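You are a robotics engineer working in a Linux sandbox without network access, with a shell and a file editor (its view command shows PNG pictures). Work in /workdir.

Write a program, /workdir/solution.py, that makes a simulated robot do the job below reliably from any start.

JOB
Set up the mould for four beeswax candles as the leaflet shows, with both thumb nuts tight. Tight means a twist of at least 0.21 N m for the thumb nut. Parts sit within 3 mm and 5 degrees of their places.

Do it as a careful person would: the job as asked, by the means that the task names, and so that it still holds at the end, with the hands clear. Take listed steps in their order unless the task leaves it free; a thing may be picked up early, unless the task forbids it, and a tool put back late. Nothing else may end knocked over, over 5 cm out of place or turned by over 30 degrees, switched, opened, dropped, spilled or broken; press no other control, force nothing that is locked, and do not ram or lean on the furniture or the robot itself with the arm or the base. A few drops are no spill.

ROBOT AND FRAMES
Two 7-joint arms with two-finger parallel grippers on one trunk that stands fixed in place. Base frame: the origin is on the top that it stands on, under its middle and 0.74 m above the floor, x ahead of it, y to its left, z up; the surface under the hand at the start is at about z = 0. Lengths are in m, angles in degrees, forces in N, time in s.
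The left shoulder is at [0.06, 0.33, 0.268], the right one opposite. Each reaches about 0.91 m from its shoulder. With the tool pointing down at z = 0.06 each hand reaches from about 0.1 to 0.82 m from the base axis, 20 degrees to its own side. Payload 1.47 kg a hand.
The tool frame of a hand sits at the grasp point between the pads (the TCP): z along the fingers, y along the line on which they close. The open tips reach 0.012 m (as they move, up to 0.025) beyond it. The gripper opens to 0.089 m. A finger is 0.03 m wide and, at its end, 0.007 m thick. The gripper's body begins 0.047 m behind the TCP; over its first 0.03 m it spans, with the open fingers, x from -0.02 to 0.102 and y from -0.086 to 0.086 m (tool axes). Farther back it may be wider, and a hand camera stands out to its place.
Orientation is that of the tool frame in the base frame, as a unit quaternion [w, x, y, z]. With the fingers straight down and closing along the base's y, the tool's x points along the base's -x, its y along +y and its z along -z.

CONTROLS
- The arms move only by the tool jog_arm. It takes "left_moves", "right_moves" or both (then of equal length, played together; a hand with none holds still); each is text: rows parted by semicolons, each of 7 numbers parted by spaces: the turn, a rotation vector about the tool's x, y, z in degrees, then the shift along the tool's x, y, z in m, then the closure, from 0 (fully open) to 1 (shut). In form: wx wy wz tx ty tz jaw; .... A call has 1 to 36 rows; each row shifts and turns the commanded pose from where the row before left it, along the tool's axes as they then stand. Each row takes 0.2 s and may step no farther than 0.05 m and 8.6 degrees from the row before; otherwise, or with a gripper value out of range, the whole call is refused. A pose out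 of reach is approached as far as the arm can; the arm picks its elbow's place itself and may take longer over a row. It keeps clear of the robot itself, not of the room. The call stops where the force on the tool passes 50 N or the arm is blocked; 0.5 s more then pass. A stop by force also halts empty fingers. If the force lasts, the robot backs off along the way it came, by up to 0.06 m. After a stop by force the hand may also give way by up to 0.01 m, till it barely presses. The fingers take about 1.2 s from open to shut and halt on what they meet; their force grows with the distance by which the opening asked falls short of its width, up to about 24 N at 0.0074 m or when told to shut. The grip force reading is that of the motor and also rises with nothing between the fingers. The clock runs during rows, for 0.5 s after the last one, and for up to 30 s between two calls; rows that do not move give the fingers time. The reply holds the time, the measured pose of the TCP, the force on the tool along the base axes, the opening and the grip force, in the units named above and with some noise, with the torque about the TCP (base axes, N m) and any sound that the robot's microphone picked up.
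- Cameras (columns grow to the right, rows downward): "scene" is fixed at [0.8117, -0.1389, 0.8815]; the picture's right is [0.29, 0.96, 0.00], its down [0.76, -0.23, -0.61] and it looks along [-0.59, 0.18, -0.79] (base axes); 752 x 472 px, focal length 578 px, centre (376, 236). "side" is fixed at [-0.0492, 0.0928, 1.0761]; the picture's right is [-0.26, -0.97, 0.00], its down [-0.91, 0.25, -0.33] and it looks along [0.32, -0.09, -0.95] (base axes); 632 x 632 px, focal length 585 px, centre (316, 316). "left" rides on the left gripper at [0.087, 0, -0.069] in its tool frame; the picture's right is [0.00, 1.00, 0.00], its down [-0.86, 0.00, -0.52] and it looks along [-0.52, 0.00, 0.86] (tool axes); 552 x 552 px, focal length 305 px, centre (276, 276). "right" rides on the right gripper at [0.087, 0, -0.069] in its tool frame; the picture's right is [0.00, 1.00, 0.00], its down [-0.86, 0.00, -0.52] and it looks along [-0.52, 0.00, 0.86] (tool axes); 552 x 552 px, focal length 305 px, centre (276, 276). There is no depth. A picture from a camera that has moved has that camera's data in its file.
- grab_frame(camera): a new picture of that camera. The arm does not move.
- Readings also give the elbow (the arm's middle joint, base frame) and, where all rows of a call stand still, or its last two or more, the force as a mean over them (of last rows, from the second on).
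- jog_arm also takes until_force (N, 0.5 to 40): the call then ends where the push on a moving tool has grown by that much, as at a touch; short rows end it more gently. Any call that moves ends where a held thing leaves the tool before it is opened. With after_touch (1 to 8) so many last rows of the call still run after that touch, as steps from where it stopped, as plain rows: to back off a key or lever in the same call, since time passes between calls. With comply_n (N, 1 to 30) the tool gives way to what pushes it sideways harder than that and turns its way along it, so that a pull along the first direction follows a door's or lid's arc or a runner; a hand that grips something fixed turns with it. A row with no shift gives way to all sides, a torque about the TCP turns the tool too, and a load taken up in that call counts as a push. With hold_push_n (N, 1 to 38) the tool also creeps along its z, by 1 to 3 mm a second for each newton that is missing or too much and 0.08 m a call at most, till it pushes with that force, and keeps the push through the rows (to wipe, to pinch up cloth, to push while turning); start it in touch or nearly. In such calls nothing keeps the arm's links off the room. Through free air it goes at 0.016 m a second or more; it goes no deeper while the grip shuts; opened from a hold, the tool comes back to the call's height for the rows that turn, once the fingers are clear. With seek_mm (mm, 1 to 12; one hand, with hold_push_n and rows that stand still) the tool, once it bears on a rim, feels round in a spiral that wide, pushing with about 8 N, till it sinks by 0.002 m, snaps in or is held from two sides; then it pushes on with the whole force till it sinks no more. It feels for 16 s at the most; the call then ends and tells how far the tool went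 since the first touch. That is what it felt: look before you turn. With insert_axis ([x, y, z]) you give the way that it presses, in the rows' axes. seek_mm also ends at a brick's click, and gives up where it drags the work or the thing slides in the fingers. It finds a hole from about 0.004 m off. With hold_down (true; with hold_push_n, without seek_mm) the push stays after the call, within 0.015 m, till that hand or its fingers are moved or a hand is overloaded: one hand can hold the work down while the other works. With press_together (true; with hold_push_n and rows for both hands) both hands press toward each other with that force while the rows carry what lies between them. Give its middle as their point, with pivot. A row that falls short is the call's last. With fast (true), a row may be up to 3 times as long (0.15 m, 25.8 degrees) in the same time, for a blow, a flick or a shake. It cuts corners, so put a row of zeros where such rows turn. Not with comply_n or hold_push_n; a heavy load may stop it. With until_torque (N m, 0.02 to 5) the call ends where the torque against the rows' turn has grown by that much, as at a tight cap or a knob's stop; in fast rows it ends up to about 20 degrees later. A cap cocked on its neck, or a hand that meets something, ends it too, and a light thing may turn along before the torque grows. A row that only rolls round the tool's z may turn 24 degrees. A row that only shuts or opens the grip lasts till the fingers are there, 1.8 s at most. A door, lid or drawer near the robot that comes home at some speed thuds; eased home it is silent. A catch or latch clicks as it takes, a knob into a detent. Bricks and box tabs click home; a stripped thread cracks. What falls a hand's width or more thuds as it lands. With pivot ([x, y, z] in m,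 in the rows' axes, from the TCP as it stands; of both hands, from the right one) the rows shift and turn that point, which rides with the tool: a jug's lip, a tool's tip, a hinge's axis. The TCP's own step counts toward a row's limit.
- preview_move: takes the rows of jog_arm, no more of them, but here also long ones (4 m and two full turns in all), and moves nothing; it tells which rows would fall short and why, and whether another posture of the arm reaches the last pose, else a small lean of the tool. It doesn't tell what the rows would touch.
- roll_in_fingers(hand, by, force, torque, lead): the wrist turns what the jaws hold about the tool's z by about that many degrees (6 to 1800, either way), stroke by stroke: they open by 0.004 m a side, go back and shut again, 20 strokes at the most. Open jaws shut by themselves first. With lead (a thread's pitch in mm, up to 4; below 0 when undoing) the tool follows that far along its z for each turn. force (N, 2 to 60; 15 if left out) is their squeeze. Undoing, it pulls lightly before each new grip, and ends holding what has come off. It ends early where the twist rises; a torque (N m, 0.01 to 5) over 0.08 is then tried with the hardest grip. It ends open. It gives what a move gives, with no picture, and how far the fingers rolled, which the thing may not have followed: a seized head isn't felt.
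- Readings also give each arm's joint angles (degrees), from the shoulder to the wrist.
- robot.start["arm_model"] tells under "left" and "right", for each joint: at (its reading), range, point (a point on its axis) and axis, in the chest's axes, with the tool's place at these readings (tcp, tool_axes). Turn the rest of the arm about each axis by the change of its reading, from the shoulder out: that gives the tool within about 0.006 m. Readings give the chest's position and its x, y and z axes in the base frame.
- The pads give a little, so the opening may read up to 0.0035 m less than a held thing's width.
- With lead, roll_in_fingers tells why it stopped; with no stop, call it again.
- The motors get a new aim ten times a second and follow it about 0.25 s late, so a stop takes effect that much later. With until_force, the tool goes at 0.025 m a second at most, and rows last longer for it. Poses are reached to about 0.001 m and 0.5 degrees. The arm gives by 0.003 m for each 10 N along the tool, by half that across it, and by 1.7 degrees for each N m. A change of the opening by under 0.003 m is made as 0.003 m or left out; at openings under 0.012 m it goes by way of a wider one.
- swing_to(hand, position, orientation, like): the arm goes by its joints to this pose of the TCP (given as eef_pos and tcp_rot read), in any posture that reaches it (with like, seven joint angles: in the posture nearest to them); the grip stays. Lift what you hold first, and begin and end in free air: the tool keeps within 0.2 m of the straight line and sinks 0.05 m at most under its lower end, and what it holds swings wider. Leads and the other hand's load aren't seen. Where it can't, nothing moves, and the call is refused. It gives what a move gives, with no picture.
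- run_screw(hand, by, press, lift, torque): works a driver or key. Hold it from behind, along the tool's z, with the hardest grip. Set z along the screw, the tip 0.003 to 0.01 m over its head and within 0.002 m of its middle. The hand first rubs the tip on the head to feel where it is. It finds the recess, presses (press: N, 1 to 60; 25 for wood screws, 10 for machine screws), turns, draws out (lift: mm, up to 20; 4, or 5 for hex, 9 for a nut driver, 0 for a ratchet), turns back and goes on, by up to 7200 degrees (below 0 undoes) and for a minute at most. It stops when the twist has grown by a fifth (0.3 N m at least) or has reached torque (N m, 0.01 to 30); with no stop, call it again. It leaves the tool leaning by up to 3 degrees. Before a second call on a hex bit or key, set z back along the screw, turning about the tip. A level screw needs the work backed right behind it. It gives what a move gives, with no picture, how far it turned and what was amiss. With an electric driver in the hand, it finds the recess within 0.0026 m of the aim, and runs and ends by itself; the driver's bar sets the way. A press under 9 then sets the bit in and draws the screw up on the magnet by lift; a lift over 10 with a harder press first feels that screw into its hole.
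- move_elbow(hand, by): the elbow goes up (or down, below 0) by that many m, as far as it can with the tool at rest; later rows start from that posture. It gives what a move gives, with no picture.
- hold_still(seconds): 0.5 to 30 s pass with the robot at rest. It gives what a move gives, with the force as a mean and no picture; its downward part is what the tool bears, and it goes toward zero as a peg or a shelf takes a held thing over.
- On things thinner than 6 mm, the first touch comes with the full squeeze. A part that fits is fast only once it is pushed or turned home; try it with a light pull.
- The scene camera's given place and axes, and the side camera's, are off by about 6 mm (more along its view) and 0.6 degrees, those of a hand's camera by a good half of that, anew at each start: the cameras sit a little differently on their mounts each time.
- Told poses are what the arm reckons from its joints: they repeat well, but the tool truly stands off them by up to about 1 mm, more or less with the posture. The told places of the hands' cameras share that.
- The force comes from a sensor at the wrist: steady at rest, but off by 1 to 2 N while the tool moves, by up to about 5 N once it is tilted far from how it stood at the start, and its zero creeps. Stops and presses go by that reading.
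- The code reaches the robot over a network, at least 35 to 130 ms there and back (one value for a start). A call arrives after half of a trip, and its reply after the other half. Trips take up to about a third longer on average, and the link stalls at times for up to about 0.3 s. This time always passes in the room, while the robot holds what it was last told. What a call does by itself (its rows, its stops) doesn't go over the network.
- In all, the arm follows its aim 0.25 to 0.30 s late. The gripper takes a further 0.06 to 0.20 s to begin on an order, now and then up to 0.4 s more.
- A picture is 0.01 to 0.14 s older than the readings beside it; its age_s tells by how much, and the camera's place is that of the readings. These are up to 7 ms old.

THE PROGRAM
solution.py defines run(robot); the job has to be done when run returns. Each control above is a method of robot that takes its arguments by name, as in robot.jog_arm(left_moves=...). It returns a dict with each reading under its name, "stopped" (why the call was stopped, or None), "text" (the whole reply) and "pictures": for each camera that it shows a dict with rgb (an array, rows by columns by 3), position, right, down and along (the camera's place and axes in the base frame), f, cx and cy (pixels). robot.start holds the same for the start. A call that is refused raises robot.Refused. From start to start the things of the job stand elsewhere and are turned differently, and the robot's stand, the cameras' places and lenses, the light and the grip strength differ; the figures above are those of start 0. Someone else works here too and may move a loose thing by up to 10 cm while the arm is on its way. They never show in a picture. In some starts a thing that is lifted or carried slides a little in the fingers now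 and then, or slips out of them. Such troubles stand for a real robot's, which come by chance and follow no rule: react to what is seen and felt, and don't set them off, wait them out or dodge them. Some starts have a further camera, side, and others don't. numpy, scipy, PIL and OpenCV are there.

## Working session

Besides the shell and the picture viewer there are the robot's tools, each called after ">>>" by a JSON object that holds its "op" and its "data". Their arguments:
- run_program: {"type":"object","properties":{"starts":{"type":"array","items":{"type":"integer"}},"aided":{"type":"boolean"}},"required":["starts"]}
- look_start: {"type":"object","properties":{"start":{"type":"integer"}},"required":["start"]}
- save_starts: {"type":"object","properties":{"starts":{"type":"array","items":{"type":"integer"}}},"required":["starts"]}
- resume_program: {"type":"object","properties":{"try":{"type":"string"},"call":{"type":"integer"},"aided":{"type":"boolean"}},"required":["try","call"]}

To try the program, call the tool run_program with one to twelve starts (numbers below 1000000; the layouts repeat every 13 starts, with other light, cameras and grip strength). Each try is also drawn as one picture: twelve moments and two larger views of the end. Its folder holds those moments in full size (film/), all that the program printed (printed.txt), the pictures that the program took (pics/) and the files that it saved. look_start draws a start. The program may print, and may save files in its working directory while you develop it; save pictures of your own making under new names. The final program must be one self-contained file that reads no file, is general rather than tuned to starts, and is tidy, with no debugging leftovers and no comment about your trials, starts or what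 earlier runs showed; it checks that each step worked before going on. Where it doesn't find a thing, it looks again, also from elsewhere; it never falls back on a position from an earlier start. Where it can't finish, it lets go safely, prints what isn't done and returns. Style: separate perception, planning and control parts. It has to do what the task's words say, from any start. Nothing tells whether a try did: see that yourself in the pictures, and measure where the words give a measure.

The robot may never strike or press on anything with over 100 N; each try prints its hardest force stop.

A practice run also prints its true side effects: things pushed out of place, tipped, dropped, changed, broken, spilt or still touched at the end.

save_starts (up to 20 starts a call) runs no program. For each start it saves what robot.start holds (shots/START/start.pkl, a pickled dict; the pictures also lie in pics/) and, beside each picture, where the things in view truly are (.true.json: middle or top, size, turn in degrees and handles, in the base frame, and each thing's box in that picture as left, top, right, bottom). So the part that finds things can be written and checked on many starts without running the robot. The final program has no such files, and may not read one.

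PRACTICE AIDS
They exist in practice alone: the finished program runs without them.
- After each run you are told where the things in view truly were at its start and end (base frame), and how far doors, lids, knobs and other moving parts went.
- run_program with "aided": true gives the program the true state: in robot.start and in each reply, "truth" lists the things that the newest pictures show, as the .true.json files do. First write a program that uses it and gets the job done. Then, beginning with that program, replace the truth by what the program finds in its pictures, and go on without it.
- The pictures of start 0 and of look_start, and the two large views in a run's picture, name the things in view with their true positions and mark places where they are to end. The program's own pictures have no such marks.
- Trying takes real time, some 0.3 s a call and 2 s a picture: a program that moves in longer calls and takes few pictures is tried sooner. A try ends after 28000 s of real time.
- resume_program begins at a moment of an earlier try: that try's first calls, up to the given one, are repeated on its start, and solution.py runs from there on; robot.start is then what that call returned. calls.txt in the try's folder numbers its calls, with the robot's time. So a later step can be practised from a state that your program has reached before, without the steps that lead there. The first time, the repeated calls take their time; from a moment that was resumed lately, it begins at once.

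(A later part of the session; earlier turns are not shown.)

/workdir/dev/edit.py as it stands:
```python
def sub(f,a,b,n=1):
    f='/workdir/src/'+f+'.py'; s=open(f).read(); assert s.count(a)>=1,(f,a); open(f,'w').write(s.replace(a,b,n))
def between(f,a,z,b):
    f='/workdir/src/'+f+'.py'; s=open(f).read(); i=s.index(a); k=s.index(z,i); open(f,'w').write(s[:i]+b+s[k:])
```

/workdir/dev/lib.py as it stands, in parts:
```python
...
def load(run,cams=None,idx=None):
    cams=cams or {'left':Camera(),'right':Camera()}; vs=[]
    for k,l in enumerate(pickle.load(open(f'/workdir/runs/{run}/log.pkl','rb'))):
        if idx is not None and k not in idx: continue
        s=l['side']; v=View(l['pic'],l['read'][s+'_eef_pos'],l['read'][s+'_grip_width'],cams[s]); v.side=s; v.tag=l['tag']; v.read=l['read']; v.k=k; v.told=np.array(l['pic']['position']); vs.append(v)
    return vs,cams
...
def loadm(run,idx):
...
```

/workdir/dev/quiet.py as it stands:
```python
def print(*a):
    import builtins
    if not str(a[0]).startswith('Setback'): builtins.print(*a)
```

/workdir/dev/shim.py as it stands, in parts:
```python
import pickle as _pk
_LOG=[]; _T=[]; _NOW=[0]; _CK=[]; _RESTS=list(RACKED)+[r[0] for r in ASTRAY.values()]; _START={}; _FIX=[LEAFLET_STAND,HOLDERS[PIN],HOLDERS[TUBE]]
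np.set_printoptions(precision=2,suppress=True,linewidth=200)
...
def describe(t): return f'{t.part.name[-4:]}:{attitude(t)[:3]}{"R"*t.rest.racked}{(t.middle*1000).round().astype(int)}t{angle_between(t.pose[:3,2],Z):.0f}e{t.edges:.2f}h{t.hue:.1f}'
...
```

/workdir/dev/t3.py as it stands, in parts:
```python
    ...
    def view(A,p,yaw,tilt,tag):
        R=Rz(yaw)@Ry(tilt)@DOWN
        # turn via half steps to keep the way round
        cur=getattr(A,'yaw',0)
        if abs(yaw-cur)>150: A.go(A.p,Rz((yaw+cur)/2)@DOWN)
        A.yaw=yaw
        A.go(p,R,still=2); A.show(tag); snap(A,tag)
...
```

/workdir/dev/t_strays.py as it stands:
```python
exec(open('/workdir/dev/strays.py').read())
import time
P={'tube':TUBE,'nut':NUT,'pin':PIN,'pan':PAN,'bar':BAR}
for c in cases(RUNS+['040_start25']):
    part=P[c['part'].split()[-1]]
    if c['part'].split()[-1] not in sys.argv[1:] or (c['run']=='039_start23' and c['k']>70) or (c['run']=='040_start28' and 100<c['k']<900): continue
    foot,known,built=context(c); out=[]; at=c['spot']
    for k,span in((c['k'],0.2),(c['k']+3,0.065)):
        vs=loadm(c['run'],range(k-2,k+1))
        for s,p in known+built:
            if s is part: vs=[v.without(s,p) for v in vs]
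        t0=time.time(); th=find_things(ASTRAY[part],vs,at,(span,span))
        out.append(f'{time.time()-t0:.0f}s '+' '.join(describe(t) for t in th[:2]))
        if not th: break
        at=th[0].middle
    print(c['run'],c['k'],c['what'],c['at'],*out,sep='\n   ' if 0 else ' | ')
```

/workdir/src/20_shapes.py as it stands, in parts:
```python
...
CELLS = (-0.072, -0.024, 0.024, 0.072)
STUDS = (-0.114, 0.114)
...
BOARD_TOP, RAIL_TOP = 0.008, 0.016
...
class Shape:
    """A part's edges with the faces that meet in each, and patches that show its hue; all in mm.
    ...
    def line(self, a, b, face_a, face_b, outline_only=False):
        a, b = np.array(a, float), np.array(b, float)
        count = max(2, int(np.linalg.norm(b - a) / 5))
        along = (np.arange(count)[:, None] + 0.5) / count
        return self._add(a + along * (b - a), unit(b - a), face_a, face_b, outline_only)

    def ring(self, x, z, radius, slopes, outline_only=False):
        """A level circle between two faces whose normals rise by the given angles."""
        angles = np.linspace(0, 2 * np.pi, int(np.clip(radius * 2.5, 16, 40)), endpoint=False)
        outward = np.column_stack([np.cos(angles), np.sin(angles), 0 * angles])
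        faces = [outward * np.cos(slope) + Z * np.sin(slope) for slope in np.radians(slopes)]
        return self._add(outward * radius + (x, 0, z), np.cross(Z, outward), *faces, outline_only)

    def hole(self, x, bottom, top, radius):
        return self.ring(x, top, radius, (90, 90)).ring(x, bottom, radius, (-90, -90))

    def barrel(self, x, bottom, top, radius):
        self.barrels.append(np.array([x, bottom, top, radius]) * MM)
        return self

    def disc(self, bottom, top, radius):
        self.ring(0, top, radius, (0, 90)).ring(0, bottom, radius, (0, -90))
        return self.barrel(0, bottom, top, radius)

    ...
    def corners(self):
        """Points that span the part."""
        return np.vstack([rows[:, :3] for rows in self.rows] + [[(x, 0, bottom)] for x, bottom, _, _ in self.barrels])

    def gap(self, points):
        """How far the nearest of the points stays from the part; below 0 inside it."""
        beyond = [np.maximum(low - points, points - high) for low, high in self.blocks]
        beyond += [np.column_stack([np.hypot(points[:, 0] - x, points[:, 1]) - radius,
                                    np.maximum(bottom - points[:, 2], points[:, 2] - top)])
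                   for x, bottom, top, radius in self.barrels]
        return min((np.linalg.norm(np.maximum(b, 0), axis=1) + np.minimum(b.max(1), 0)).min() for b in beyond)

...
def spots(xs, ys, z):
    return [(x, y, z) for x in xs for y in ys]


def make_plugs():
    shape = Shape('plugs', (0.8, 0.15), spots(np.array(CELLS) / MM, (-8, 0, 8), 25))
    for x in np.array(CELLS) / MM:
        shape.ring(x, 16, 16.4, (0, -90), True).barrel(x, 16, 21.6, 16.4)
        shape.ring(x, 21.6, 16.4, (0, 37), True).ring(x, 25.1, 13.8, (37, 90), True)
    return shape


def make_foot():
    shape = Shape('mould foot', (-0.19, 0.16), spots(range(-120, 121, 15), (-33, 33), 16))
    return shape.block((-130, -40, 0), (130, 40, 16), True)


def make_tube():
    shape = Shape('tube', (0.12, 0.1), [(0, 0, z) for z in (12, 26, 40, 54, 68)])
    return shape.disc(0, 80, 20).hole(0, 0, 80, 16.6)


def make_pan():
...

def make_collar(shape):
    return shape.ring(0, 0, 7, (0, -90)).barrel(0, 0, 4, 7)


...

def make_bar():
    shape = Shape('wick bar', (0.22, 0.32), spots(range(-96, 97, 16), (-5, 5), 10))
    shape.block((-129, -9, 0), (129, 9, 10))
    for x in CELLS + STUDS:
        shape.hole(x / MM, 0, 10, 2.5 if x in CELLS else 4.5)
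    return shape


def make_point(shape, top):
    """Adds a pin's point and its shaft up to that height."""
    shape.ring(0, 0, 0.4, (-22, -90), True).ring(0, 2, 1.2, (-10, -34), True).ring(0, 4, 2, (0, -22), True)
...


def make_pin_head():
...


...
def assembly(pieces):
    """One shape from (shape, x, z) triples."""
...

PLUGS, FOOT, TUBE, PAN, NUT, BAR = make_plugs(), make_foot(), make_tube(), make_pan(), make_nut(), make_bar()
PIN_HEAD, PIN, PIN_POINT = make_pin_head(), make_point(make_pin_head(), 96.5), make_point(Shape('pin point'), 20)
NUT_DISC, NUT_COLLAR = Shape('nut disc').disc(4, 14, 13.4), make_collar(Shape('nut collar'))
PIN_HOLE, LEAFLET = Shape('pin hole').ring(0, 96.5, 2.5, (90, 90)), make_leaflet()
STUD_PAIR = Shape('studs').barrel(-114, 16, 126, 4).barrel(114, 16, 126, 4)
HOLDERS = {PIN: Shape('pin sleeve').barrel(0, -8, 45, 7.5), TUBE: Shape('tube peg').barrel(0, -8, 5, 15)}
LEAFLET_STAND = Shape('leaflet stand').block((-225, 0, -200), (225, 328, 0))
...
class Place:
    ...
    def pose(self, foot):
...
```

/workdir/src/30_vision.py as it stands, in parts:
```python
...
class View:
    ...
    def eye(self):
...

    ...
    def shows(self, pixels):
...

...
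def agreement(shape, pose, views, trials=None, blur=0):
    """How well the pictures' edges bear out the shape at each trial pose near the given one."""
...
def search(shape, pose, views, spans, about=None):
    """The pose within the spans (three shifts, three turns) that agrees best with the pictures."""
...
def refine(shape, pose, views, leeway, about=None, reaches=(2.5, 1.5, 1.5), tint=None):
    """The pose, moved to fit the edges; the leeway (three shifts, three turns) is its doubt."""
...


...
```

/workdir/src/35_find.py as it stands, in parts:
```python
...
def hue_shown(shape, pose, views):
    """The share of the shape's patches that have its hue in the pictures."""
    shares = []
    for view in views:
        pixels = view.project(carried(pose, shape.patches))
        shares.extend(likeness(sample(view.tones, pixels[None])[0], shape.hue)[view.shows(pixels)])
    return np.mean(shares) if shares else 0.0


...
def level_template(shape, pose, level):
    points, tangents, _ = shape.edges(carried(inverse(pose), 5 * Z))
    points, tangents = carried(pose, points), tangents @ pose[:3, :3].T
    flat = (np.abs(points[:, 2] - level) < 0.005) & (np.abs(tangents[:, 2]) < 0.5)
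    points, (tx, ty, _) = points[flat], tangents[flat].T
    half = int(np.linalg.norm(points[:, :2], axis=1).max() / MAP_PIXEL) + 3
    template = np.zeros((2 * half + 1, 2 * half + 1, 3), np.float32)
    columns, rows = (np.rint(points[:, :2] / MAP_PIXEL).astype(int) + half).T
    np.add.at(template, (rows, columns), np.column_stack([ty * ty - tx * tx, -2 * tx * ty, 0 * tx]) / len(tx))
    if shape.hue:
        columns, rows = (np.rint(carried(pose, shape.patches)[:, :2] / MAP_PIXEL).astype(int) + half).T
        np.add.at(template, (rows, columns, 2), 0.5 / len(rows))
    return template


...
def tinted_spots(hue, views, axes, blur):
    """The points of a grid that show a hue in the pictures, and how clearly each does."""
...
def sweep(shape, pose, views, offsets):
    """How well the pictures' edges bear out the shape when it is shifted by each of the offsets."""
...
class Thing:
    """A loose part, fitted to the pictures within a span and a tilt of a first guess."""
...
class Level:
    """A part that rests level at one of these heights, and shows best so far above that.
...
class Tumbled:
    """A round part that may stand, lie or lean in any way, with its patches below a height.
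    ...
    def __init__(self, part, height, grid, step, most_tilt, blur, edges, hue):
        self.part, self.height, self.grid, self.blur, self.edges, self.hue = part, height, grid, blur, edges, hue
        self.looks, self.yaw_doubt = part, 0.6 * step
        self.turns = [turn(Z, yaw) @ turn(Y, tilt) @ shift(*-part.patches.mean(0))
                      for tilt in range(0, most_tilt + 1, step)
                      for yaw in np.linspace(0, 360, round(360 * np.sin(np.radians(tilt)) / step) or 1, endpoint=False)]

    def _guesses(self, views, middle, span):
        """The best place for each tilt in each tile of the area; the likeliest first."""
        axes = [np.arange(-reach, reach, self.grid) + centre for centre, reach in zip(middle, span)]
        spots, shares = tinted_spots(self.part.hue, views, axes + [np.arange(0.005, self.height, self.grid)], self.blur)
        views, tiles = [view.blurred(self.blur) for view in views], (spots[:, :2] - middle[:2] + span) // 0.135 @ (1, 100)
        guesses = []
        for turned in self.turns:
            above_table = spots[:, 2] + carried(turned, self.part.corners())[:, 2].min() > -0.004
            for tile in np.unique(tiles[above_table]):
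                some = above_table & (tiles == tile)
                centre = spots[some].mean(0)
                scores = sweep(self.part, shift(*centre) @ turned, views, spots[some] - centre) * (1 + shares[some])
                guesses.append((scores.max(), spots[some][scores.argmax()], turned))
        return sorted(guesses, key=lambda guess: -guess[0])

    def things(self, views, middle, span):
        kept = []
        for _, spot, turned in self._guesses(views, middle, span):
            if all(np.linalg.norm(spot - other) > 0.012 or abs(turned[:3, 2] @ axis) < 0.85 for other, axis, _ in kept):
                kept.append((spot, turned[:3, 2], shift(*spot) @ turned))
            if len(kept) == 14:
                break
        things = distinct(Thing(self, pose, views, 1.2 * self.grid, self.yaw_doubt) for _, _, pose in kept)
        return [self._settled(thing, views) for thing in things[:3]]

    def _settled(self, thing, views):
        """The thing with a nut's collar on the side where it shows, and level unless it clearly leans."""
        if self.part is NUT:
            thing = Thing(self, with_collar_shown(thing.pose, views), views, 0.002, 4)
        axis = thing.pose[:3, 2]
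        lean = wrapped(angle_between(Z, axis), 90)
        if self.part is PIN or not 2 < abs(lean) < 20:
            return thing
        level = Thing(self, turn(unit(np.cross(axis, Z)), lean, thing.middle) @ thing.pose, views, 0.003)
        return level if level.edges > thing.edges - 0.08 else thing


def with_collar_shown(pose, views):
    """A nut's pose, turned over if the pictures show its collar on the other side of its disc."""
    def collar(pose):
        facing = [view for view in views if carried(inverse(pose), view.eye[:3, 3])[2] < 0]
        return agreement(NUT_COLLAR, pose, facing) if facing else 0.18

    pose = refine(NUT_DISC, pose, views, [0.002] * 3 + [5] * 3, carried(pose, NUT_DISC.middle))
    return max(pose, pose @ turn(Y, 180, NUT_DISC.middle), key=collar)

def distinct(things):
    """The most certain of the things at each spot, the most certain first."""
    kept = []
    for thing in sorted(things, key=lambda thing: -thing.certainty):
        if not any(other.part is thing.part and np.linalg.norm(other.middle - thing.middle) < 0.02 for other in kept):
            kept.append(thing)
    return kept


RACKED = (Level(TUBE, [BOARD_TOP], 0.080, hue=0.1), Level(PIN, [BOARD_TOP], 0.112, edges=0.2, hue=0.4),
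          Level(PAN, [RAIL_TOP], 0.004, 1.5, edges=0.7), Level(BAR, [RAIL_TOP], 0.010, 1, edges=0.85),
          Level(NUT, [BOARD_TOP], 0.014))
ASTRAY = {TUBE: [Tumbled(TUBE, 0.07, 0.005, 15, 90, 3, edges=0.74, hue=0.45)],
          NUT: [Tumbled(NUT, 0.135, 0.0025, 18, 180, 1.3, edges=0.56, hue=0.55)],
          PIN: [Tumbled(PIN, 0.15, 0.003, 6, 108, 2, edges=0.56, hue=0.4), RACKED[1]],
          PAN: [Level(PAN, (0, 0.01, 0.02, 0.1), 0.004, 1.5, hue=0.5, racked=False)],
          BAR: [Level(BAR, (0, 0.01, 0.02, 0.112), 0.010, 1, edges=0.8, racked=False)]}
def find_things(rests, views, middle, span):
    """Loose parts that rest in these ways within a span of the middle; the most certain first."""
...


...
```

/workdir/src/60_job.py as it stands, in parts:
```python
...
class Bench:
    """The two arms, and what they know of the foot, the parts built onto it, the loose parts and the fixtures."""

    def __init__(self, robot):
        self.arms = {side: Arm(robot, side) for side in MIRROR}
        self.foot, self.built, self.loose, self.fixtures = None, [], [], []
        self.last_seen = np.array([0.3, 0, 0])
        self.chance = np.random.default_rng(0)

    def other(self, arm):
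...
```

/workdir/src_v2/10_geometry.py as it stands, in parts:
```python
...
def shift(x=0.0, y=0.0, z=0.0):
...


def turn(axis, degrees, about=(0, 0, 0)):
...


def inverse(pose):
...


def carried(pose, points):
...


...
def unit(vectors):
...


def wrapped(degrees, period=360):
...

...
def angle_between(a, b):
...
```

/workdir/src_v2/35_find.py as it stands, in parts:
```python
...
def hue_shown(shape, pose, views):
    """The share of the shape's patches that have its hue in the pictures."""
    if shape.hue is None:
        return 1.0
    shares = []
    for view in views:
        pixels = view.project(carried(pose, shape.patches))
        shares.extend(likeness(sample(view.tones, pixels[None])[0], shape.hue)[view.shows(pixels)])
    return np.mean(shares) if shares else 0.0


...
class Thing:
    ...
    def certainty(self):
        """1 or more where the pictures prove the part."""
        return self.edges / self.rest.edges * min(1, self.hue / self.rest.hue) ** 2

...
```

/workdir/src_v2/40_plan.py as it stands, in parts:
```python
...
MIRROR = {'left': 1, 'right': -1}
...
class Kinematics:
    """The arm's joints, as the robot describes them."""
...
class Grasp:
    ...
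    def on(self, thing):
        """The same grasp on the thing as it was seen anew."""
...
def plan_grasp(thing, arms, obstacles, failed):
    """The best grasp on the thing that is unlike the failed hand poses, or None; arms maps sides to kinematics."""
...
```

View /workdir/v/a.png

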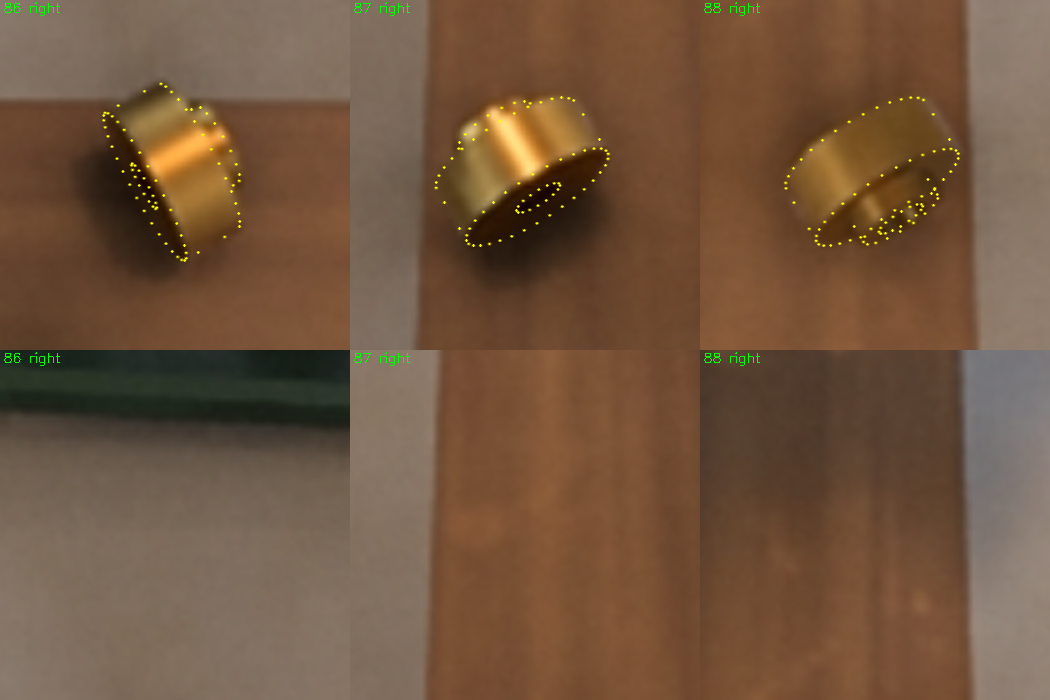

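```bash
cd /workdir && cat > /tmp/e.py <<'E'
exec(open('/workdir/dev/edit.py').read())
between('20_shapes','def make_collar','def make_bar','''def make_nut_disc():
    shape = Shape('thumb nut', (0.33, 0.7), spots((-7, 7), (-7, 0, 7), 9) + spots((0,), (-9, 9), 9))
    return shape.disc(4, 14, 13.4)


def make_collar(shape):
    return shape.ring(0, 0, 7, (0, -90)).barrel(0, 0, 4, 7)


''')
between('20_shapes','PLUGS, FOOT, TUBE, PAN, NUT, BAR =','PIN_HOLE, LEAFLET','''PLUGS, FOOT, TUBE, PAN, BAR = make_plugs(), make_foot(), make_tube(), make_pan(), make_bar()
NUT_DISC, NUT, NUT_COLLAR = make_nut_disc(), make_collar(make_nut_disc().hole(0, 0, 14, 4.1)), make_collar(Shape('collar'))
PIN_HEAD, PIN, PIN_POINT = make_pin_head(), make_point(make_pin_head(), 96.5), make_point(Shape('pin point'), 20)
''')
sub('35_find',"self.looks, self.yaw_doubt = part, 0.6 * step","self.looks, self.yaw_doubt = NUT_DISC if part is NUT else part, 0.6 * step")
sub('35_find',"scores = sweep(self.part, shift","scores = sweep(self.looks, shift")
between('35_find','    def _settled','def distinct','''    def _settled(self, thing, views):
        """The thing, level unless it clearly leans, and with a nut's collar on the side where it shows."""
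        axis = thing.pose[:3, 2]
        lean = wrapped(angle_between(Z, axis), 90)
        if self.part is not PIN and 2 < abs(lean) < 20:
            level = Thing(self, turn(unit(np.cross(axis, Z)), lean, thing.middle) @ thing.pose, views, 0.003)
            thing = level if level.edges > thing.edges - 0.08 else thing
        if self.part is NUT:
            thing.pose = max(thing.pose, thing.pose @ turn(Y, 180, NUT_DISC.middle), key=lambda pose: collar_shown(pose, views))
        return thing


def collar_shown(pose, views):
    """How clearly a nut's collar shows; where it faces away from all views, a score between yes and no."""
    facing = [view for view in views if carried(inverse(pose), view.eye[:3, 3])[2] < 0]
    return agreement(NUT_COLLAR, pose, facing) if facing else 0.18


''')
sub('35_find',"Tumbled(NUT, 0.135, 0.0025, 18, 180, 1.3, edges=0.56, hue=0.55)","Tumbled(NUT, 0.135, 0.0025, 15, 90, 1.3, edges=0.63, hue=0.55)")
sub('35_find',"edges=0.74, hue=0.45","edges=0.72, hue=0.3")
sub('35_find',"turn(Z, yaw) @ turn(Y, tilt) @ shift(*-part.patches.mean(0))","turn(Z, yaw) @ turn(Y, tilt) @ shift(*-part.patches.mean(0))")
E
python3 /tmp/e.py; python3 dev/t_strays.py nut | cut -c1-210 & cat > dev/t1.py <<'E'
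exec(open('/workdir/dev/strays.py').read())
for run,k,at in [('034_start1',60,(362,26)),('034_start1',13,(362,26)),('034_start1',22,(362,26)),('034_start1',68,(362,26)),('034_start1',31,(281,-290)),('033_start1',58,(289,-191)),('033_start1',197,(234,146)),('033_start1',73,(293,-402))]:
    vs=loadm(run,range(k-2,k+1)); th=find_things(ASTRAY[NUT],vs,np.array(at)/1000,(0.065,0.065))
    print(run,k,*[describe(t)+f' c{collar_shown(t.pose,vs):.2f}/{collar_shown(t.pose@turn(Y,180,NUT_DISC.middle),vs):.2f}' for t in th[:2]])
E
python3 dev/t1.py > /tmp/a.txt; wait; cat /tmp/a.txt
```

```text
029_start1 | 52 | nut:upr | [ 0.282 -0.29   0.008] | 2s  nut:lyi[221  85  10]t69e0.37h0.6  nut:lyi[195  71  11]t115e0.40h0.5 | 0s 
034_start1 | 2 | nut:fli | [0.221 0.221 0.015] | 3s  nut:fli[221 221  17]t160e1.06h0.8 | 3s  nut:fli[221 221  14]t179e1.02h0.8  nut:lyi[225 210  43]t67e0.50h0.4
034_start1 | 45 | nut:lyi | [0.362 0.026 0.013] | 3s  nut:lyi[346 440   5]t78e0.82h0.6  nut:lyi[323 433  20]t86e0.55h0.5 | 1s  nut:lyi[285 384  43]t62e0.23h0.3
034_start1 | 75 | nut:fli | [ 0.358 -0.019  0.008] | 3s  nut:upr[358 -18   4]t1e1.03h0.9  nut:lyi[ 362 -159   40]t89e0.60h0.5 | 4s  nut:fli[358 -19   8]t173e1.09h0.8  nut:lyi[364 -20  34]t72e0.43h0.7
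034_start1 | 85 | None | None | 6s  nut:lyi[354 -17  12]t90e0.66h0.9  nut:lyi[ 364 -174   22]t89e0.58h0.6 | 3s  nut:lyi[354 -17  13]t90e0.74h0.8  nut:lyi[356 -25  33]t67e0.28h0.5
039_start22 | 47 | nut:upr | [0.213 0.27  0.015] | 5s  nut:upr[213 270  16]t1e1.09h0.9  nut:lyi[218 265  39]t72e0.42h0.9 | 4s  nut:upr[213 270  15]t2e1.09h1.0
039_start23 | 67 | None | None | 4s  nut:fli[149 186   6]t179e1.07h0.9  nut:lyi[291 422  14]t59e0.37h0.3 | 1s  nut:fli[160 182  28]t146e0.47h0.5  nut:lyi[146 187   8]t67e0.43h0.5
040_start24 | 62 | nut:upr | [0.289 0.073 0.007] | 2s  nut:upr[289  72   8]t0e1.16h1.0 | 2s  nut:upr[288  75   7]t21e1.12h0.9
040_start26 | 82 | nut:upr | [0.271 0.291 0.032] | 3s  nut:upr[271 291  33]t0e1.01h1.0  nut:lyi[272 284  57]t73e0.37h0.8 | 3s  nut:upr[271 291  32]t1e1.06h1.0  nut:lyi[277 288  55]t73e0.46h0.8
040_start28 | 1056 | nut:upr | [0.242 0.313 0.015] | 3s  nut:upr[242 313  14]t1e1.14h0.9  nut:lyi[247 314  40]t63e0.26h0.9 | 2s  nut:upr[242 313  15]t1e1.03h1.0  nut:lyi[246 305  41]t69e0.54h0.7
040_start29 | 165 | nut:upr | [0.312 0.258 0.015] | 3s  nut:upr[312 258  14]t1e1.06h0.9  nut:lyi[312 249  38]t100e0.48h0.9 | 2s  nut:upr[308 259  10]t24e0.89h1.0  nut:lyi[323 250  32]t89e0.22h0.8
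040_start29 | 180 | nut:upr | [0.256 0.389 0.015] | 2s  nut:upr[256 389  15]t1e1.08h1.0 | 2s  nut:upr[256 389  15]t0e1.06h1.0
034_start1 60  nut:lyi[362  26  13]t91e0.78h0.8 c0.31/0.15  nut:lyi[370  30  41]t91e0.22h0.5 c0.06/-0.04
034_start1 13  nut:lyi[362  26  13]t91e0.74h0.8 c0.40/0.15
034_start1 22  nut:lyi[362  26  13]t90e0.82h0.9 c0.55/0.25  nut:lyi[358  34  33]t90e0.21h0.5 c0.20/-0.04
034_start1 68  nut:upr[363  25   8]t1e1.06h0.9 c0.18/0.03
034_start1 31  nut:lyi[ 326 -349  133]t63e0.40h0.8 c0.08/0.06  nut:upr[ 291 -295   11]t34e0.48h0.4 c0.18/0.10
033_start1 58  nut:upr[ 221 -187   13]t21e0.47h0.3 c0.18/0.09
033_start1 197  nut:upr[235 145 120]t0e0.87h1.0 c0.18/0.07  nut:upr[232 149  98]t36e0.42h0.6 c0.18/0.05
033_start1 73  nut:lyi[ 293 -400   22]t79e0.60h0.9 c0.23/0.14  nut:lyi[ 280 -437   30]t115e0.58h0.7 c0.20/0.18
```

```bash
cd /workdir && cat > /tmp/e.py <<'E'
exec(open('/workdir/dev/edit.py').read())
sub('35_find',"self.looks, self.yaw_doubt = NUT_DISC if part is NUT else part, 0.6 * step","self.looks, self.yaw_doubt = part, 0.6 * step")
sub('35_find',"abs(turned[:3, 2] @ axis) < 0.85","turned[:3, 2] @ axis < 0.85")
sub('35_find',"len(kept) == 14","len(kept) == 16")
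between('35_find','    def _settled','def distinct','''    def _settled(self, thing, views):
        """The thing with a nut's collar on the side where it shows, and level unless it clearly leans."""
        if self.part is NUT:
            thing = Thing(self, with_collar_shown(thing.pose, views), views, 0.002, 4)
        axis = thing.pose[:3, 2]
        lean = wrapped(angle_between(Z, axis), 90)
        if self.part is PIN or not 2 < abs(lean) < 20:
            return thing
        level = Thing(self, turn(unit(np.cross(axis, Z)), lean, thing.middle) @ thing.pose, views, 0.003)
        return level if level.edges > thing.edges - 0.08 else thing


def with_collar_shown(pose, views):
    """A nut's pose, turned over if the pictures show its collar on the other side of its disc."""
    def collar(pose):
        facing = [view for view in views if carried(inverse(pose), view.eye[:3, 3])[2] < 0]
        return agreement(NUT_COLLAR, pose, facing) if facing else 0.18

    pose = refine(NUT_DISC, pose, views, [0.002] * 3 + [5] * 3, carried(pose, NUT_DISC.middle))
    trace('collar', round(collar(pose), 2), round(collar(pose @ turn(Y, 180, NUT_DISC.middle)), 2))  #DEV
    return max(pose, pose @ turn(Y, 180, NUT_DISC.middle), key=collar)


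''')
sub('35_find',"Tumbled(NUT, 0.135, 0.0025, 15, 90, 1.3, edges=0.63, hue=0.55)","Tumbled(NUT, 0.135, 0.0025, 18, 180, 1.3, edges=0.55, hue=0.6)")
E
python3 /tmp/e.py; python3 dev/t_strays.py nut | cut -c1-210 & cat > dev/t1.py <<'E'
exec(open('/workdir/dev/strays.py').read())
def trace(*a): print(*a,end=' ')
for run,k,at in [('034_start1',60,(362,26)),('034_start1',13,(362,26)),('034_start1',22,(362,26)),('034_start1',68,(362,26)),('034_start1',78,(358,-19)),('034_start1',5,(221,221)),('034_start1',31,(281,-290)),('033_start1',58,(289,-191)),('033_start1',197,(234,146)),('033_start1',73,(293,-402))]:
    vs=loadm(run,range(k-2,k+1)); th=find_things(ASTRAY[NUT],vs,np.array(at)/1000,(0.065,0.065))
    print(run,k,*[describe(t) for t in th[:2]])
E
python3 dev/t1.py > /tmp/a.txt; wait; cat /tmp/a.txt
```

```text
029_start1 | 52 | nut:upr | [ 0.282 -0.29   0.008] | 4s  nut:lyi[196  67   6]t107e0.52h0.7  nut:lyi[228  44  76]t119e0.36h0.7 | 0s 
034_start1 | 2 | nut:fli | [0.221 0.221 0.015] | 5s  nut:fli[221 221  16]t179e0.92h0.8 | 3s  nut:fli[221 221  15]t179e0.90h0.9
034_start1 | 45 | nut:lyi | [0.362 0.026 0.013] | 5s  nut:lyi[347 444   5]t102e0.63h0.5  nut:lyi[322 435  24]t91e0.45h0.5 | 0s 
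034_start1 | 75 | nut:fli | [ 0.358 -0.019  0.008] | 4s  nut:fli[358 -18   7]t180e0.85h0.9 | 4s  nut:fli[358 -19   6]t179e0.89h0.9
034_start1 | 85 | None | None | 5s  nut:lyi[356 -21  13]t90e0.46h0.9 | 4s  nut:lyi[354 -17  13]t90e0.61h0.8
039_start22 | 47 | nut:upr | [0.213 0.27  0.015] | 8s  nut:upr[213 270  16]t1e1.14h0.9 | 5s  nut:upr[213 270  15]t2e1.17h1.0
039_start23 | 67 | None | None | 6s  nut:fli[149 186   6]t179e0.91h0.9 | 4s  nut:fli[150 186  10]t179e0.60h0.6
040_start24 | 62 | nut:upr | [0.289 0.073 0.007] | 5s  nut:upr[289  72   8]t0e1.18h1.0 | 4s  nut:upr[289  73   7]t1e1.19h0.9
040_start26 | 82 | nut:upr | [0.271 0.291 0.032] | 5s  nut:upr[271 291  33]t0e1.06h1.0 | 4s  nut:upr[271 291  32]t2e1.11h1.0
040_start28 | 1056 | nut:upr | [0.242 0.313 0.015] | 5s  nut:upr[242 313  14]t1e1.19h0.9 | 4s  nut:upr[242 313  15]t2e1.12h1.0
040_start29 | 165 | nut:upr | [0.312 0.258 0.015] | 4s  nut:upr[312 258  14]t1e1.14h0.9 | 4s  nut:upr[312 258  15]t1e1.14h1.0
040_start29 | 180 | nut:upr | [0.256 0.389 0.015] | 5s  nut:upr[256 389  15]t1e1.13h1.0 | 4s  nut:upr[256 389  15]t1e1.12h1.0
collar 0.29 0.16 034_start1 60  nut:lyi[362  26  13]t90e0.70h0.8
collar 0.43 0.15 034_start1 13  nut:lyi[362  26  13]t90e0.67h0.8
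collar 0.55 0.25 034_start1 22  nut:lyi[362  26  13]t90e0.76h0.9
collar 0.18 0.06 034_start1 68  nut:upr[363  25   8]t1e1.12h0.9
collar 0.18 0.34 034_start1 78  nut:fli[358 -19   6]t180e0.88h0.9
collar 0.18 0.32 034_start1 5  nut:fli[221 221  15]t179e0.89h0.9
collar 0.18 -0.09 collar 0.12 0.18 034_start1 31  nut:upr[ 324 -347  129]t43e0.34h0.8  nut:upr[ 288 -294    5]t37e0.47h0.4
collar 0.18 -0.03 033_start1 58  nut:lyi[ 227 -187    7]t68e0.29h0.2
collar 0.18 0.08 033_start1 197  nut:upr[235 145 120]t1e0.87h1.0
collar 0.31 0.09 collar 0.18 0.02 collar 0.61 -0.02 033_start1 73  nut:lyi[ 293 -401   31]t77e0.54h0.9  nut:lyi[ 286 -422   52]t60e0.42h0.7
```

```bash
cd /workdir && sed -i 's/edges=0.55, hue=0.6/edges=0.57, hue=0.6/' src/35_find.py && sed -i "s/^    if shape.hue:\$/    if shape.hue:/" src/35_find.py && grep -n "hue" src/35_find.py | sed -n 1,16p; grep -h -E " (foot|stock)" runs/040_start24/trace.txt | cut -c1-150; cat > dev/t_rack.py <<'E'
exec(open('/workdir/dev/lib.py').read())
import re
for run in sys.argv[1:]:
    T=open(f'/workdir/runs/{run}/trace.txt').read(); ks=[int(k) for k in re.findall(r' p(\d+) foot',T)]; out=[]
    for k,m in zip(ks,(1,-1)):
        vs=loadm(run,[k+1,k+2]); th=find_things(RACKED,vs,(0.29,0.28*m),(0.2,0.24))
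        out+=th
    s=''
    for P in (TUBE,PIN,PAN,BAR,NUT):
        t=sorted([t for t in out if t.part is P],key=lambda t:-t.certainty); n={TUBE:4,PIN:4,NUT:2}.get(P,1)
        s+=f' {P.name[-3:]} {t[n-1].certainty:.2f}/{t[n].certainty if len(t)>n else 0:.2f}'+(f' h{min(x.hue for x in t[:n]):.2f}' if P is TUBE else '')
    print(run,s)
E
python3 dev/t_rack.py 039_start14 039_start17 039_start20 039_start21 039_start22 039_start23 > /tmp/a.txt 2>&1 & python3 dev/t_rack.py 040_start24 040_start25 040_start26 040_start28 040_start29 040_start31; wait; cat /tmp/a.txt
```

```text
8:def likeness(tones, hue):
9:    misses = (tones[..., 0] - tones[..., 1] - hue[0]) ** 2 + (tones[..., 1] - tones[..., 2] - hue[1]) ** 2
13:def hue_shown(shape, pose, views):
14:    """The share of the shape's patches that have its hue in the pictures."""
18:        shares.extend(likeness(sample(view.tones, pixels[None])[0], shape.hue)[view.shows(pixels)])
22:def level_map(views, corner, size, level, hue):
23:    """Edges and likeness to a hue on a level plane, as all the pictures show it together."""
29:        tinted = likeness(tones, hue) if hue else 0 * shown
44:    if shape.hue:
56:    plane = level_map(views, corner - margin * MAP_PIXEL, size + 2 * margin, level, shape.hue)
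65:def tinted_spots(hue, views, axes, blur):
66:    """The points of a grid that show a hue in the pictures, and how clearly each does."""
71:        total += sample(cv2.GaussianBlur(likeness(view.tones, hue), (0, 0), blur) * view.free, pixels)
97:        self.edges, self.hue = (np.mean(sorted(score(rest.looks, self.pose, [view]) for view in views)[-2:])
98:                                for score in (agreement, hue_shown))
103:        return self.edges / self.rest.edges * min(1, (self.hue + 0.01) / self.rest.hue) ** 2
t36 p5 foot left <217.5 33.4 -0.0|0.0 0.0 -90.0> [1.23 1.19 1.22 1.23 1.21]
t70 p13 foot right <217.4 33.6 -0.0|0.0 0.0 -90.0> [1.2 1.16 1.2 1.2 1.19]
t76 p15 stock <497.5 7.5 0.0|42.1 -42.1 -82.7>  pin[ 370 -301]3.9  pin[ 365 -250]3.7  pin[ 358 -151]3.1  pin[ 362 -201]3.0  nut[201 370]1.8  nut[201 2
040_start24  ube 1.55/0.24 h0.29 pin 3.02/1.52 pan 1.34/0.00 bar 1.33/0.18 nut 1.75/0.87
040_start25  ube 1.44/0.21 h0.28 pin 2.74/1.62 pan 1.39/0.00 bar 1.32/0.29 nut 1.65/0.60
040_start26  ube 1.45/0.23 h0.29 pin 3.37/1.53 pan 1.37/0.00 bar 1.35/0.23 nut 1.76/0.45
040_start28  ube 1.54/0.32 h0.28 pin 3.29/1.79 pan 1.42/0.00 bar 1.31/0.23 nut 1.76/0.86
040_start29  ube 1.34/0.32 h0.22 pin 2.67/1.52 pan 1.40/0.00 bar 1.35/0.30 nut 1.79/0.77
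040_start31  ube 1.31/0.47 h0.25 pin 2.66/1.40 pan 1.38/0.00 bar 1.31/0.38 nut 1.63/0.42
039_start14  ube 1.44/0.32 h0.33 pin 3.47/1.60 pan 1.43/0.00 bar 1.35/0.25 nut 1.73/0.64
039_start17  ube 1.43/0.41 h0.16 pin 3.06/1.25 pan 1.33/0.00 bar 1.27/0.38 nut 1.53/0.37
039_start20  ube 1.48/0.22 h0.19 pin 3.02/1.53 pan 1.40/0.00 bar 1.28/0.24 nut 1.57/0.46
039_start21  ube 1.48/0.28 h0.16 pin 3.08/1.54 pan 1.36/0.00 bar 1.28/0.26 nut 1.61/0.48
039_start22  ube 1.45/0.33 h0.19 pin 2.94/1.58 pan 1.43/0.00 bar 1.30/0.27 nut 1.75/0.49
039_start23  ube 1.44/0.37 h0.24 pin 2.99/1.48 pan 1.40/0.00 bar 1.35/0.24 nut 1.71/0.54
```

```bash
cd /workdir && python3 - <<'E'
import glob,re,collections,numpy as np
D=collections.defaultdict(list)
for f in glob.glob('runs/0[34]*/trace.txt'):
    cur=None
    for l in open(f):
        m=re.search(r' plan +(\w+:\w+)',l)
        if m: cur=m[1]
        m=re.search(r' see <.*?> (\S+) (\S+) (\S+)$',l.strip())
        if m and cur: D[cur].append([float(x) for x in m.groups()])
for k,v in sorted(D.items()):
    v=np.array(v); print(k,len(v),'last-view pct',np.percentile(v[:,2],[0,2,10,50]).round(2),'hue',np.percentile(v[:,1],[0,10,50]).round(2))
E
```

```text
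bar:upr 12 last-view pct [1.03 1.06 1.16 1.27] hue [0.87 0.9  0.98]
bar:uprR 23 last-view pct [0.19 0.52 1.07 1.16] hue [0.98 0.98 1.  ]
nut:fli 4 last-view pct [0.78 0.78 0.79 0.84] hue [0.26 0.28 0.52]
nut:lyi 2 last-view pct [0.99 0.99 1.   1.04] hue [0.21 0.21 0.22]
nut:upr 14 last-view pct [1.05 1.06 1.1  1.17] hue [0.3  0.5  0.78]
nut:uprR 55 last-view pct [0.07 0.52 1.01 1.09] hue [0.01 0.5  0.66]
pan:upr 10 last-view pct [0.87 0.88 0.92 0.95] hue [0.67 0.68 0.75]
pan:uprR 26 last-view pct [0.66 0.68 0.7  0.78] hue [0.68 0.74 0.82]
pin:lyi 12 last-view pct [0.87 0.87 0.88 0.96] hue [0.45 0.6  0.86]
pin:uprR 116 last-view pct [0.6  0.64 0.71 0.83] hue [0.35 0.48 0.62]
tube:lyi 18 last-view pct [0.15 0.15 0.72 1.06] hue [1. 1. 1.]
tube:upr 18 last-view pct [1.   1.   1.02 1.14] hue [1. 1. 1.]
tube:uprR 104 last-view pct [0.83 0.92 1.   1.14] hue [1. 1. 1.]
```

```bash
cd /workdir && cat > /tmp/e.py <<'E'
exec(open('/workdir/dev/edit.py').read())
sub('20_shapes',"""def make_tube():
    shape = Shape('tube', (0.12, 0.1), [(0, 0, z) for z in (12, 26, 40, 54, 68)])""","""def make_tube(hue=None):
    \"\"\"A tube is grey where it mirrors the room, but takes on the hue of what it stands on.\"\"\"
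    shape = Shape('tube', hue, [(0, 0, z) for z in (12, 26, 40, 54, 68)])""")
sub('20_shapes',"PIN_HOLE, LEAFLET =","GREY_TUBE = make_tube((0.12, 0.1))\nPIN_HOLE, LEAFLET =")
sub('35_find',"""    shares = []
""","""    if shape.hue is None:
        return 1.0
    shares = []
""")
sub('35_find',"min(1, (self.hue + 0.01) / self.rest.hue)","min(1, self.hue / self.rest.hue)")
sub('35_find',"self.looks, self.yaw_doubt = part, 0.6 * step","self.looks, self.yaw_doubt = GREY_TUBE if part is TUBE else part, 0.6 * step")
sub('35_find',"tinted_spots(self.part.hue,","tinted_spots(self.looks.hue,")
sub('35_find',"Level(TUBE, [BOARD_TOP], 0.080, hue=0.1), Level(PIN, [BOARD_TOP], 0.112, edges=0.2, hue=0.4)","Level(TUBE, [BOARD_TOP], 0.080), Level(PIN, [BOARD_TOP], 0.112, edges=0.38, hue=0.4)")
sub('35_find',"edges=0.72, hue=0.3)],","edges=0.72, hue=0.3),\n                 Level(TUBE, [BOARD_TOP], 0.080, edges=0.8, racked=False)],")
E
python3 /tmp/e.py; sed -i 's/_RESTS=list(RACKED)+\[r\[0\] for r in ASTRAY.values()\]/_RESTS=list(RACKED)+[r for v in ASTRAY.values() for r in v]/' dev/shim.py; cat dev/ck.py; cat dev/quiet.py; grep -E "CK|INJECT|search|plan" runs/040_start28/trace.txt | head -8 | cut -c1-160; python3 -c "
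import pickle
c=pickle.load(open('runs/040_start28/ck.pkl','rb'))
for k in range(4): print(k,c[k]['t'],c[k]['built'],[i for i,p in c[k]['loose']])
c=pickle.load(open('runs/039_start23/ck.pkl','rb'))
for k in range(len(c)): print(k,c[k]['t'],c[k]['built'],[i for i,p in c[k]['loose']])
" | head -20
```

```text
import sys,pickle,re,numpy as np
run,k=sys.argv[1],int(sys.argv[2]); c=pickle.load(open(f'/workdir/runs/{run}/ck.pkl','rb'))[k]
if len(sys.argv)>3: exec(sys.argv[3])
open('/workdir/dev/state.py','w').write(f'\nRESUME={pickle.dumps(c)!r}\n')
print(c['t'],c['built'],c['steps']); print(''.join(l[:90] for l in open(f'/workdir/runs/{run}/calls.txt') if f" {c['t']:.1f}" in l[:30]))
def print(*a):
    import builtins
    if not str(a[0]).startswith('Setback'): builtins.print(*a)
t76 p15 CK 0 0
t76 p15 plan tube:uprR[ 288 -180   48]t0e1.03h1.0 [right 0.04 0.046 0 213 0 False]
t120 p20 CK 1 1
t120 p20 plan tube:uprR[ 288 -280   48]t0e0.93h1.0 [right 0.04 0.046 0 192 0 False]
t139 p22 INJECTED tube <308.6 -145.9 236.8|178.3 -24.4 0.0>
t139 p22 SETBACK the tube slipped out of the fingers (injected)
t145 p24 CK 2 1
t156 p27 search tube [ 0.31 -0.15] tube:lyi[512 -39  32]t87e0.40h1.0 tube:upr[241 -90  42]t4e0.38h1.0
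0 76.3 [] [1, 1, 1, 1, 0, 4, 4, 0, 0, 0, 2, 3]
1 119.5 [0] [1, 1, 1, 1, 0, 4, 4, 0, 0, 2, 3]
2 145.1 [0] [1, 1, 1, 1, 0, 4, 4, 0, 2, 3]
3 609.6 [0, 1] [1, 1, 1, 1, 0, 4, 4, 2, 3]
0 74.8 [] [1, 1, 1, 1, 4, 4, 0, 0, 0, 0, 2, 3]
1 123.9 [0] [1, 1, 1, 1, 4, 4, 0, 0, 0, 2, 3]
2 149.8 [0] [1, 1, 1, 1, 4, 4, 0, 0, 2, 3]
3 305.7 [0, 1] [1, 1, 1, 1, 4, 4, 0, 0, 2, 3]
4 341.4 [0, 1, 2] [1, 1, 1, 1, 4, 4, 0, 2, 3]
5 372.0 [0, 1, 2, 3] [1, 1, 1, 1, 4, 4, 2, 3]
6 401.5 [0, 1, 2, 3, 4] [1, 1, 1, 1, 4, 4, 3]
7 424.7 [0, 1, 2, 3, 4] [1, 1, 1, 1, 4, 3]
8 467.8 [0, 1, 2, 3, 4] [1, 1, 1, 1, 4, 3]
9 503.6 [0, 1, 2, 3, 4] [1, 1, 1, 1, 4, 3]
10 538.5 [0, 1, 2, 3, 4] [1, 1, 1, 1, 4, 3]
11 580.9 [0, 1, 2, 3, 4] [1, 1, 1, 1, 4, 3]
12 617.1 [0, 1, 2, 3, 4] [1, 1, 1, 1, 4, 3]
13 652.7 [0, 1, 2, 3, 4] [1, 1, 1, 1, 4, 3]
14 688.7 [0, 1, 2, 3, 4] [1, 1, 1, 1, 4, 3]
15 724.4 [0, 1, 2, 3, 4] [1, 1, 1, 1, 4, 3]
```

```bash
cd /workdir && cat > dev/t_cover.py <<'E'
exec(open('/workdir/dev/strays.py').read())
import time
C=pickle.load(open('/workdir/runs/040_start24/ck.pkl','rb')); rng=np.random.default_rng(1)
FIX=[LEAFLET_STAND,HOLDERS[PIN],HOLDERS[TUBE]]; parts=[TUBE,PIN,PAN,BAR,NUT]
P=[(TUBE,x) for x in CELLS]+[(PAN,0)]+[(NUT,x) for x in STUDS]+[(BAR,0)]+[(PIN,x) for x in CELLS[::-1]]
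kind=sys.argv[1]; part={'tube':TUBE,'nut':NUT,'pin':PIN}[kind[:-1]]; att=kind[-1]
nb={TUBE:3,NUT:6,PIN:11}[part]; ck=next(c for c in C if len(c['built'])==nb); foot=ck['foot']
arms={s:Kinematics(ck['start'],s) for s in MIRROR}
mould=assembly([(FOOT,0,0),(PLUGS,0,0)]+[(P[i][0],P[i][1],ck['z'][i]) for i in ck['built']])
obs=[(parts[i],p) for i,p in ck['loose'] if i<5 and parts[i] is not part]+[(FIX[s],p) for s,p in ck['fixtures']]+[(mould,foot),(STUD_PAIR,foot)]
def surf(sh):
    pts=[sh.corners()]
    for x,b,t,r in sh.barrels:
        a=np.linspace(0,6.28,24)
        for z in np.arange(b,t,0.003): pts.append(np.c_[x+r*np.cos(a),r*np.sin(a),z+0*a])
    return np.vstack(pts)
S=surf(part); im=np.full((600,1100,3),255,np.uint8); px=lambda p:(int(550-p[1]*1000),int(600-p[0]*1000))
for s,p in obs:
    if s is LEAFLET_STAND: cv2.line(im,px(carried(p,(-0.22,0,0))),px(carried(p,(0.22,0,0))),(0,0,0),2); continue
    for q in carried(p,surf(s)): cv2.circle(im,px(q),1,(160,160,160),-1)
for m in(1,-1): cv2.circle(im,px((0.0,0.33*m)),60,(0,0,0),1)
n=bad=0; t0=time.time()
while n<int(sys.argv[2]):
    xy=rng.uniform((0.1,-0.42),(0.48,0.3) ) if part is not NUT else rng.uniform((0.1,-0.2),(0.48,0.45))
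    board=abs(xy[0]-0.275)<0.1 and abs(xy[1]+0.235)<0.1 or abs(xy[0]-0.28)<0.11 and abs(xy[1]-0.326)<0.14
    T=turn(Z,rng.uniform(0,360))@turn(Y,{'U':0,'L':86 if part is PIN else 90,'F':180}[att])@shift(*-part.middle)
    T=shift(*xy,0.008*board-carried(T,part.corners())[:,2].min())@T
    if min(s.gap(carried(inverse(p)@T,S)) for s,p in obs)<0: continue
    t=object.__new__(Thing); t.rest=ASTRAY[part][0]; t.part=part; t.pose=T
    g=plan_grasp(t,arms,obs,[]); n+=1; bad+=g is None
    col=(0,0,255) if g is None else (0,160,0) if g.can_seat or g.rights else (255,120,0)
    cv2.line(im,px(T[:3,3]),px(carried(T,2*part.middle)),col,2); cv2.circle(im,px(carried(T,2*part.middle)),3,col,-1)
print(kind,bad,n,f'{time.time()-t0:.0f}s'); cv2.putText(im,kind,(5,30),0,1,(0,0,0),2); cv2.imwrite(f'/workdir/v/cov_{kind}.png',im)
E
(python3 dev/t_cover.py tubeL 150; python3 dev/t_cover.py pinL 150; python3 dev/t_cover.py nutL 150) & (python3 dev/t_cover.py nutF 70;  python3 dev/t_cover.py nutU 50; python3 dev/t_cover.py tubeU 40); wait; python3 -c "
import cv2,numpy as np
I=[cv2.imread(f'v/cov_{k}.png')[50:560,50:1050] for k in('tubeL','pinL','nutL','nutF','nutU','tubeU')]
cv2.imwrite('v/a.png',cv2.resize(np.vstack([np.hstack(I[i:i+2]) for i in(0,2,4)]),None,fx=0.75,fy=0.75,interpolation=cv2.INTER_AREA))"
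```

```text
nutF 2 70 179s
nutU 2 50 182s
tubeL 2 150 388s
pinL 7 150 48s
nutL 8 150 70s
tubeU 0 40 188s
```

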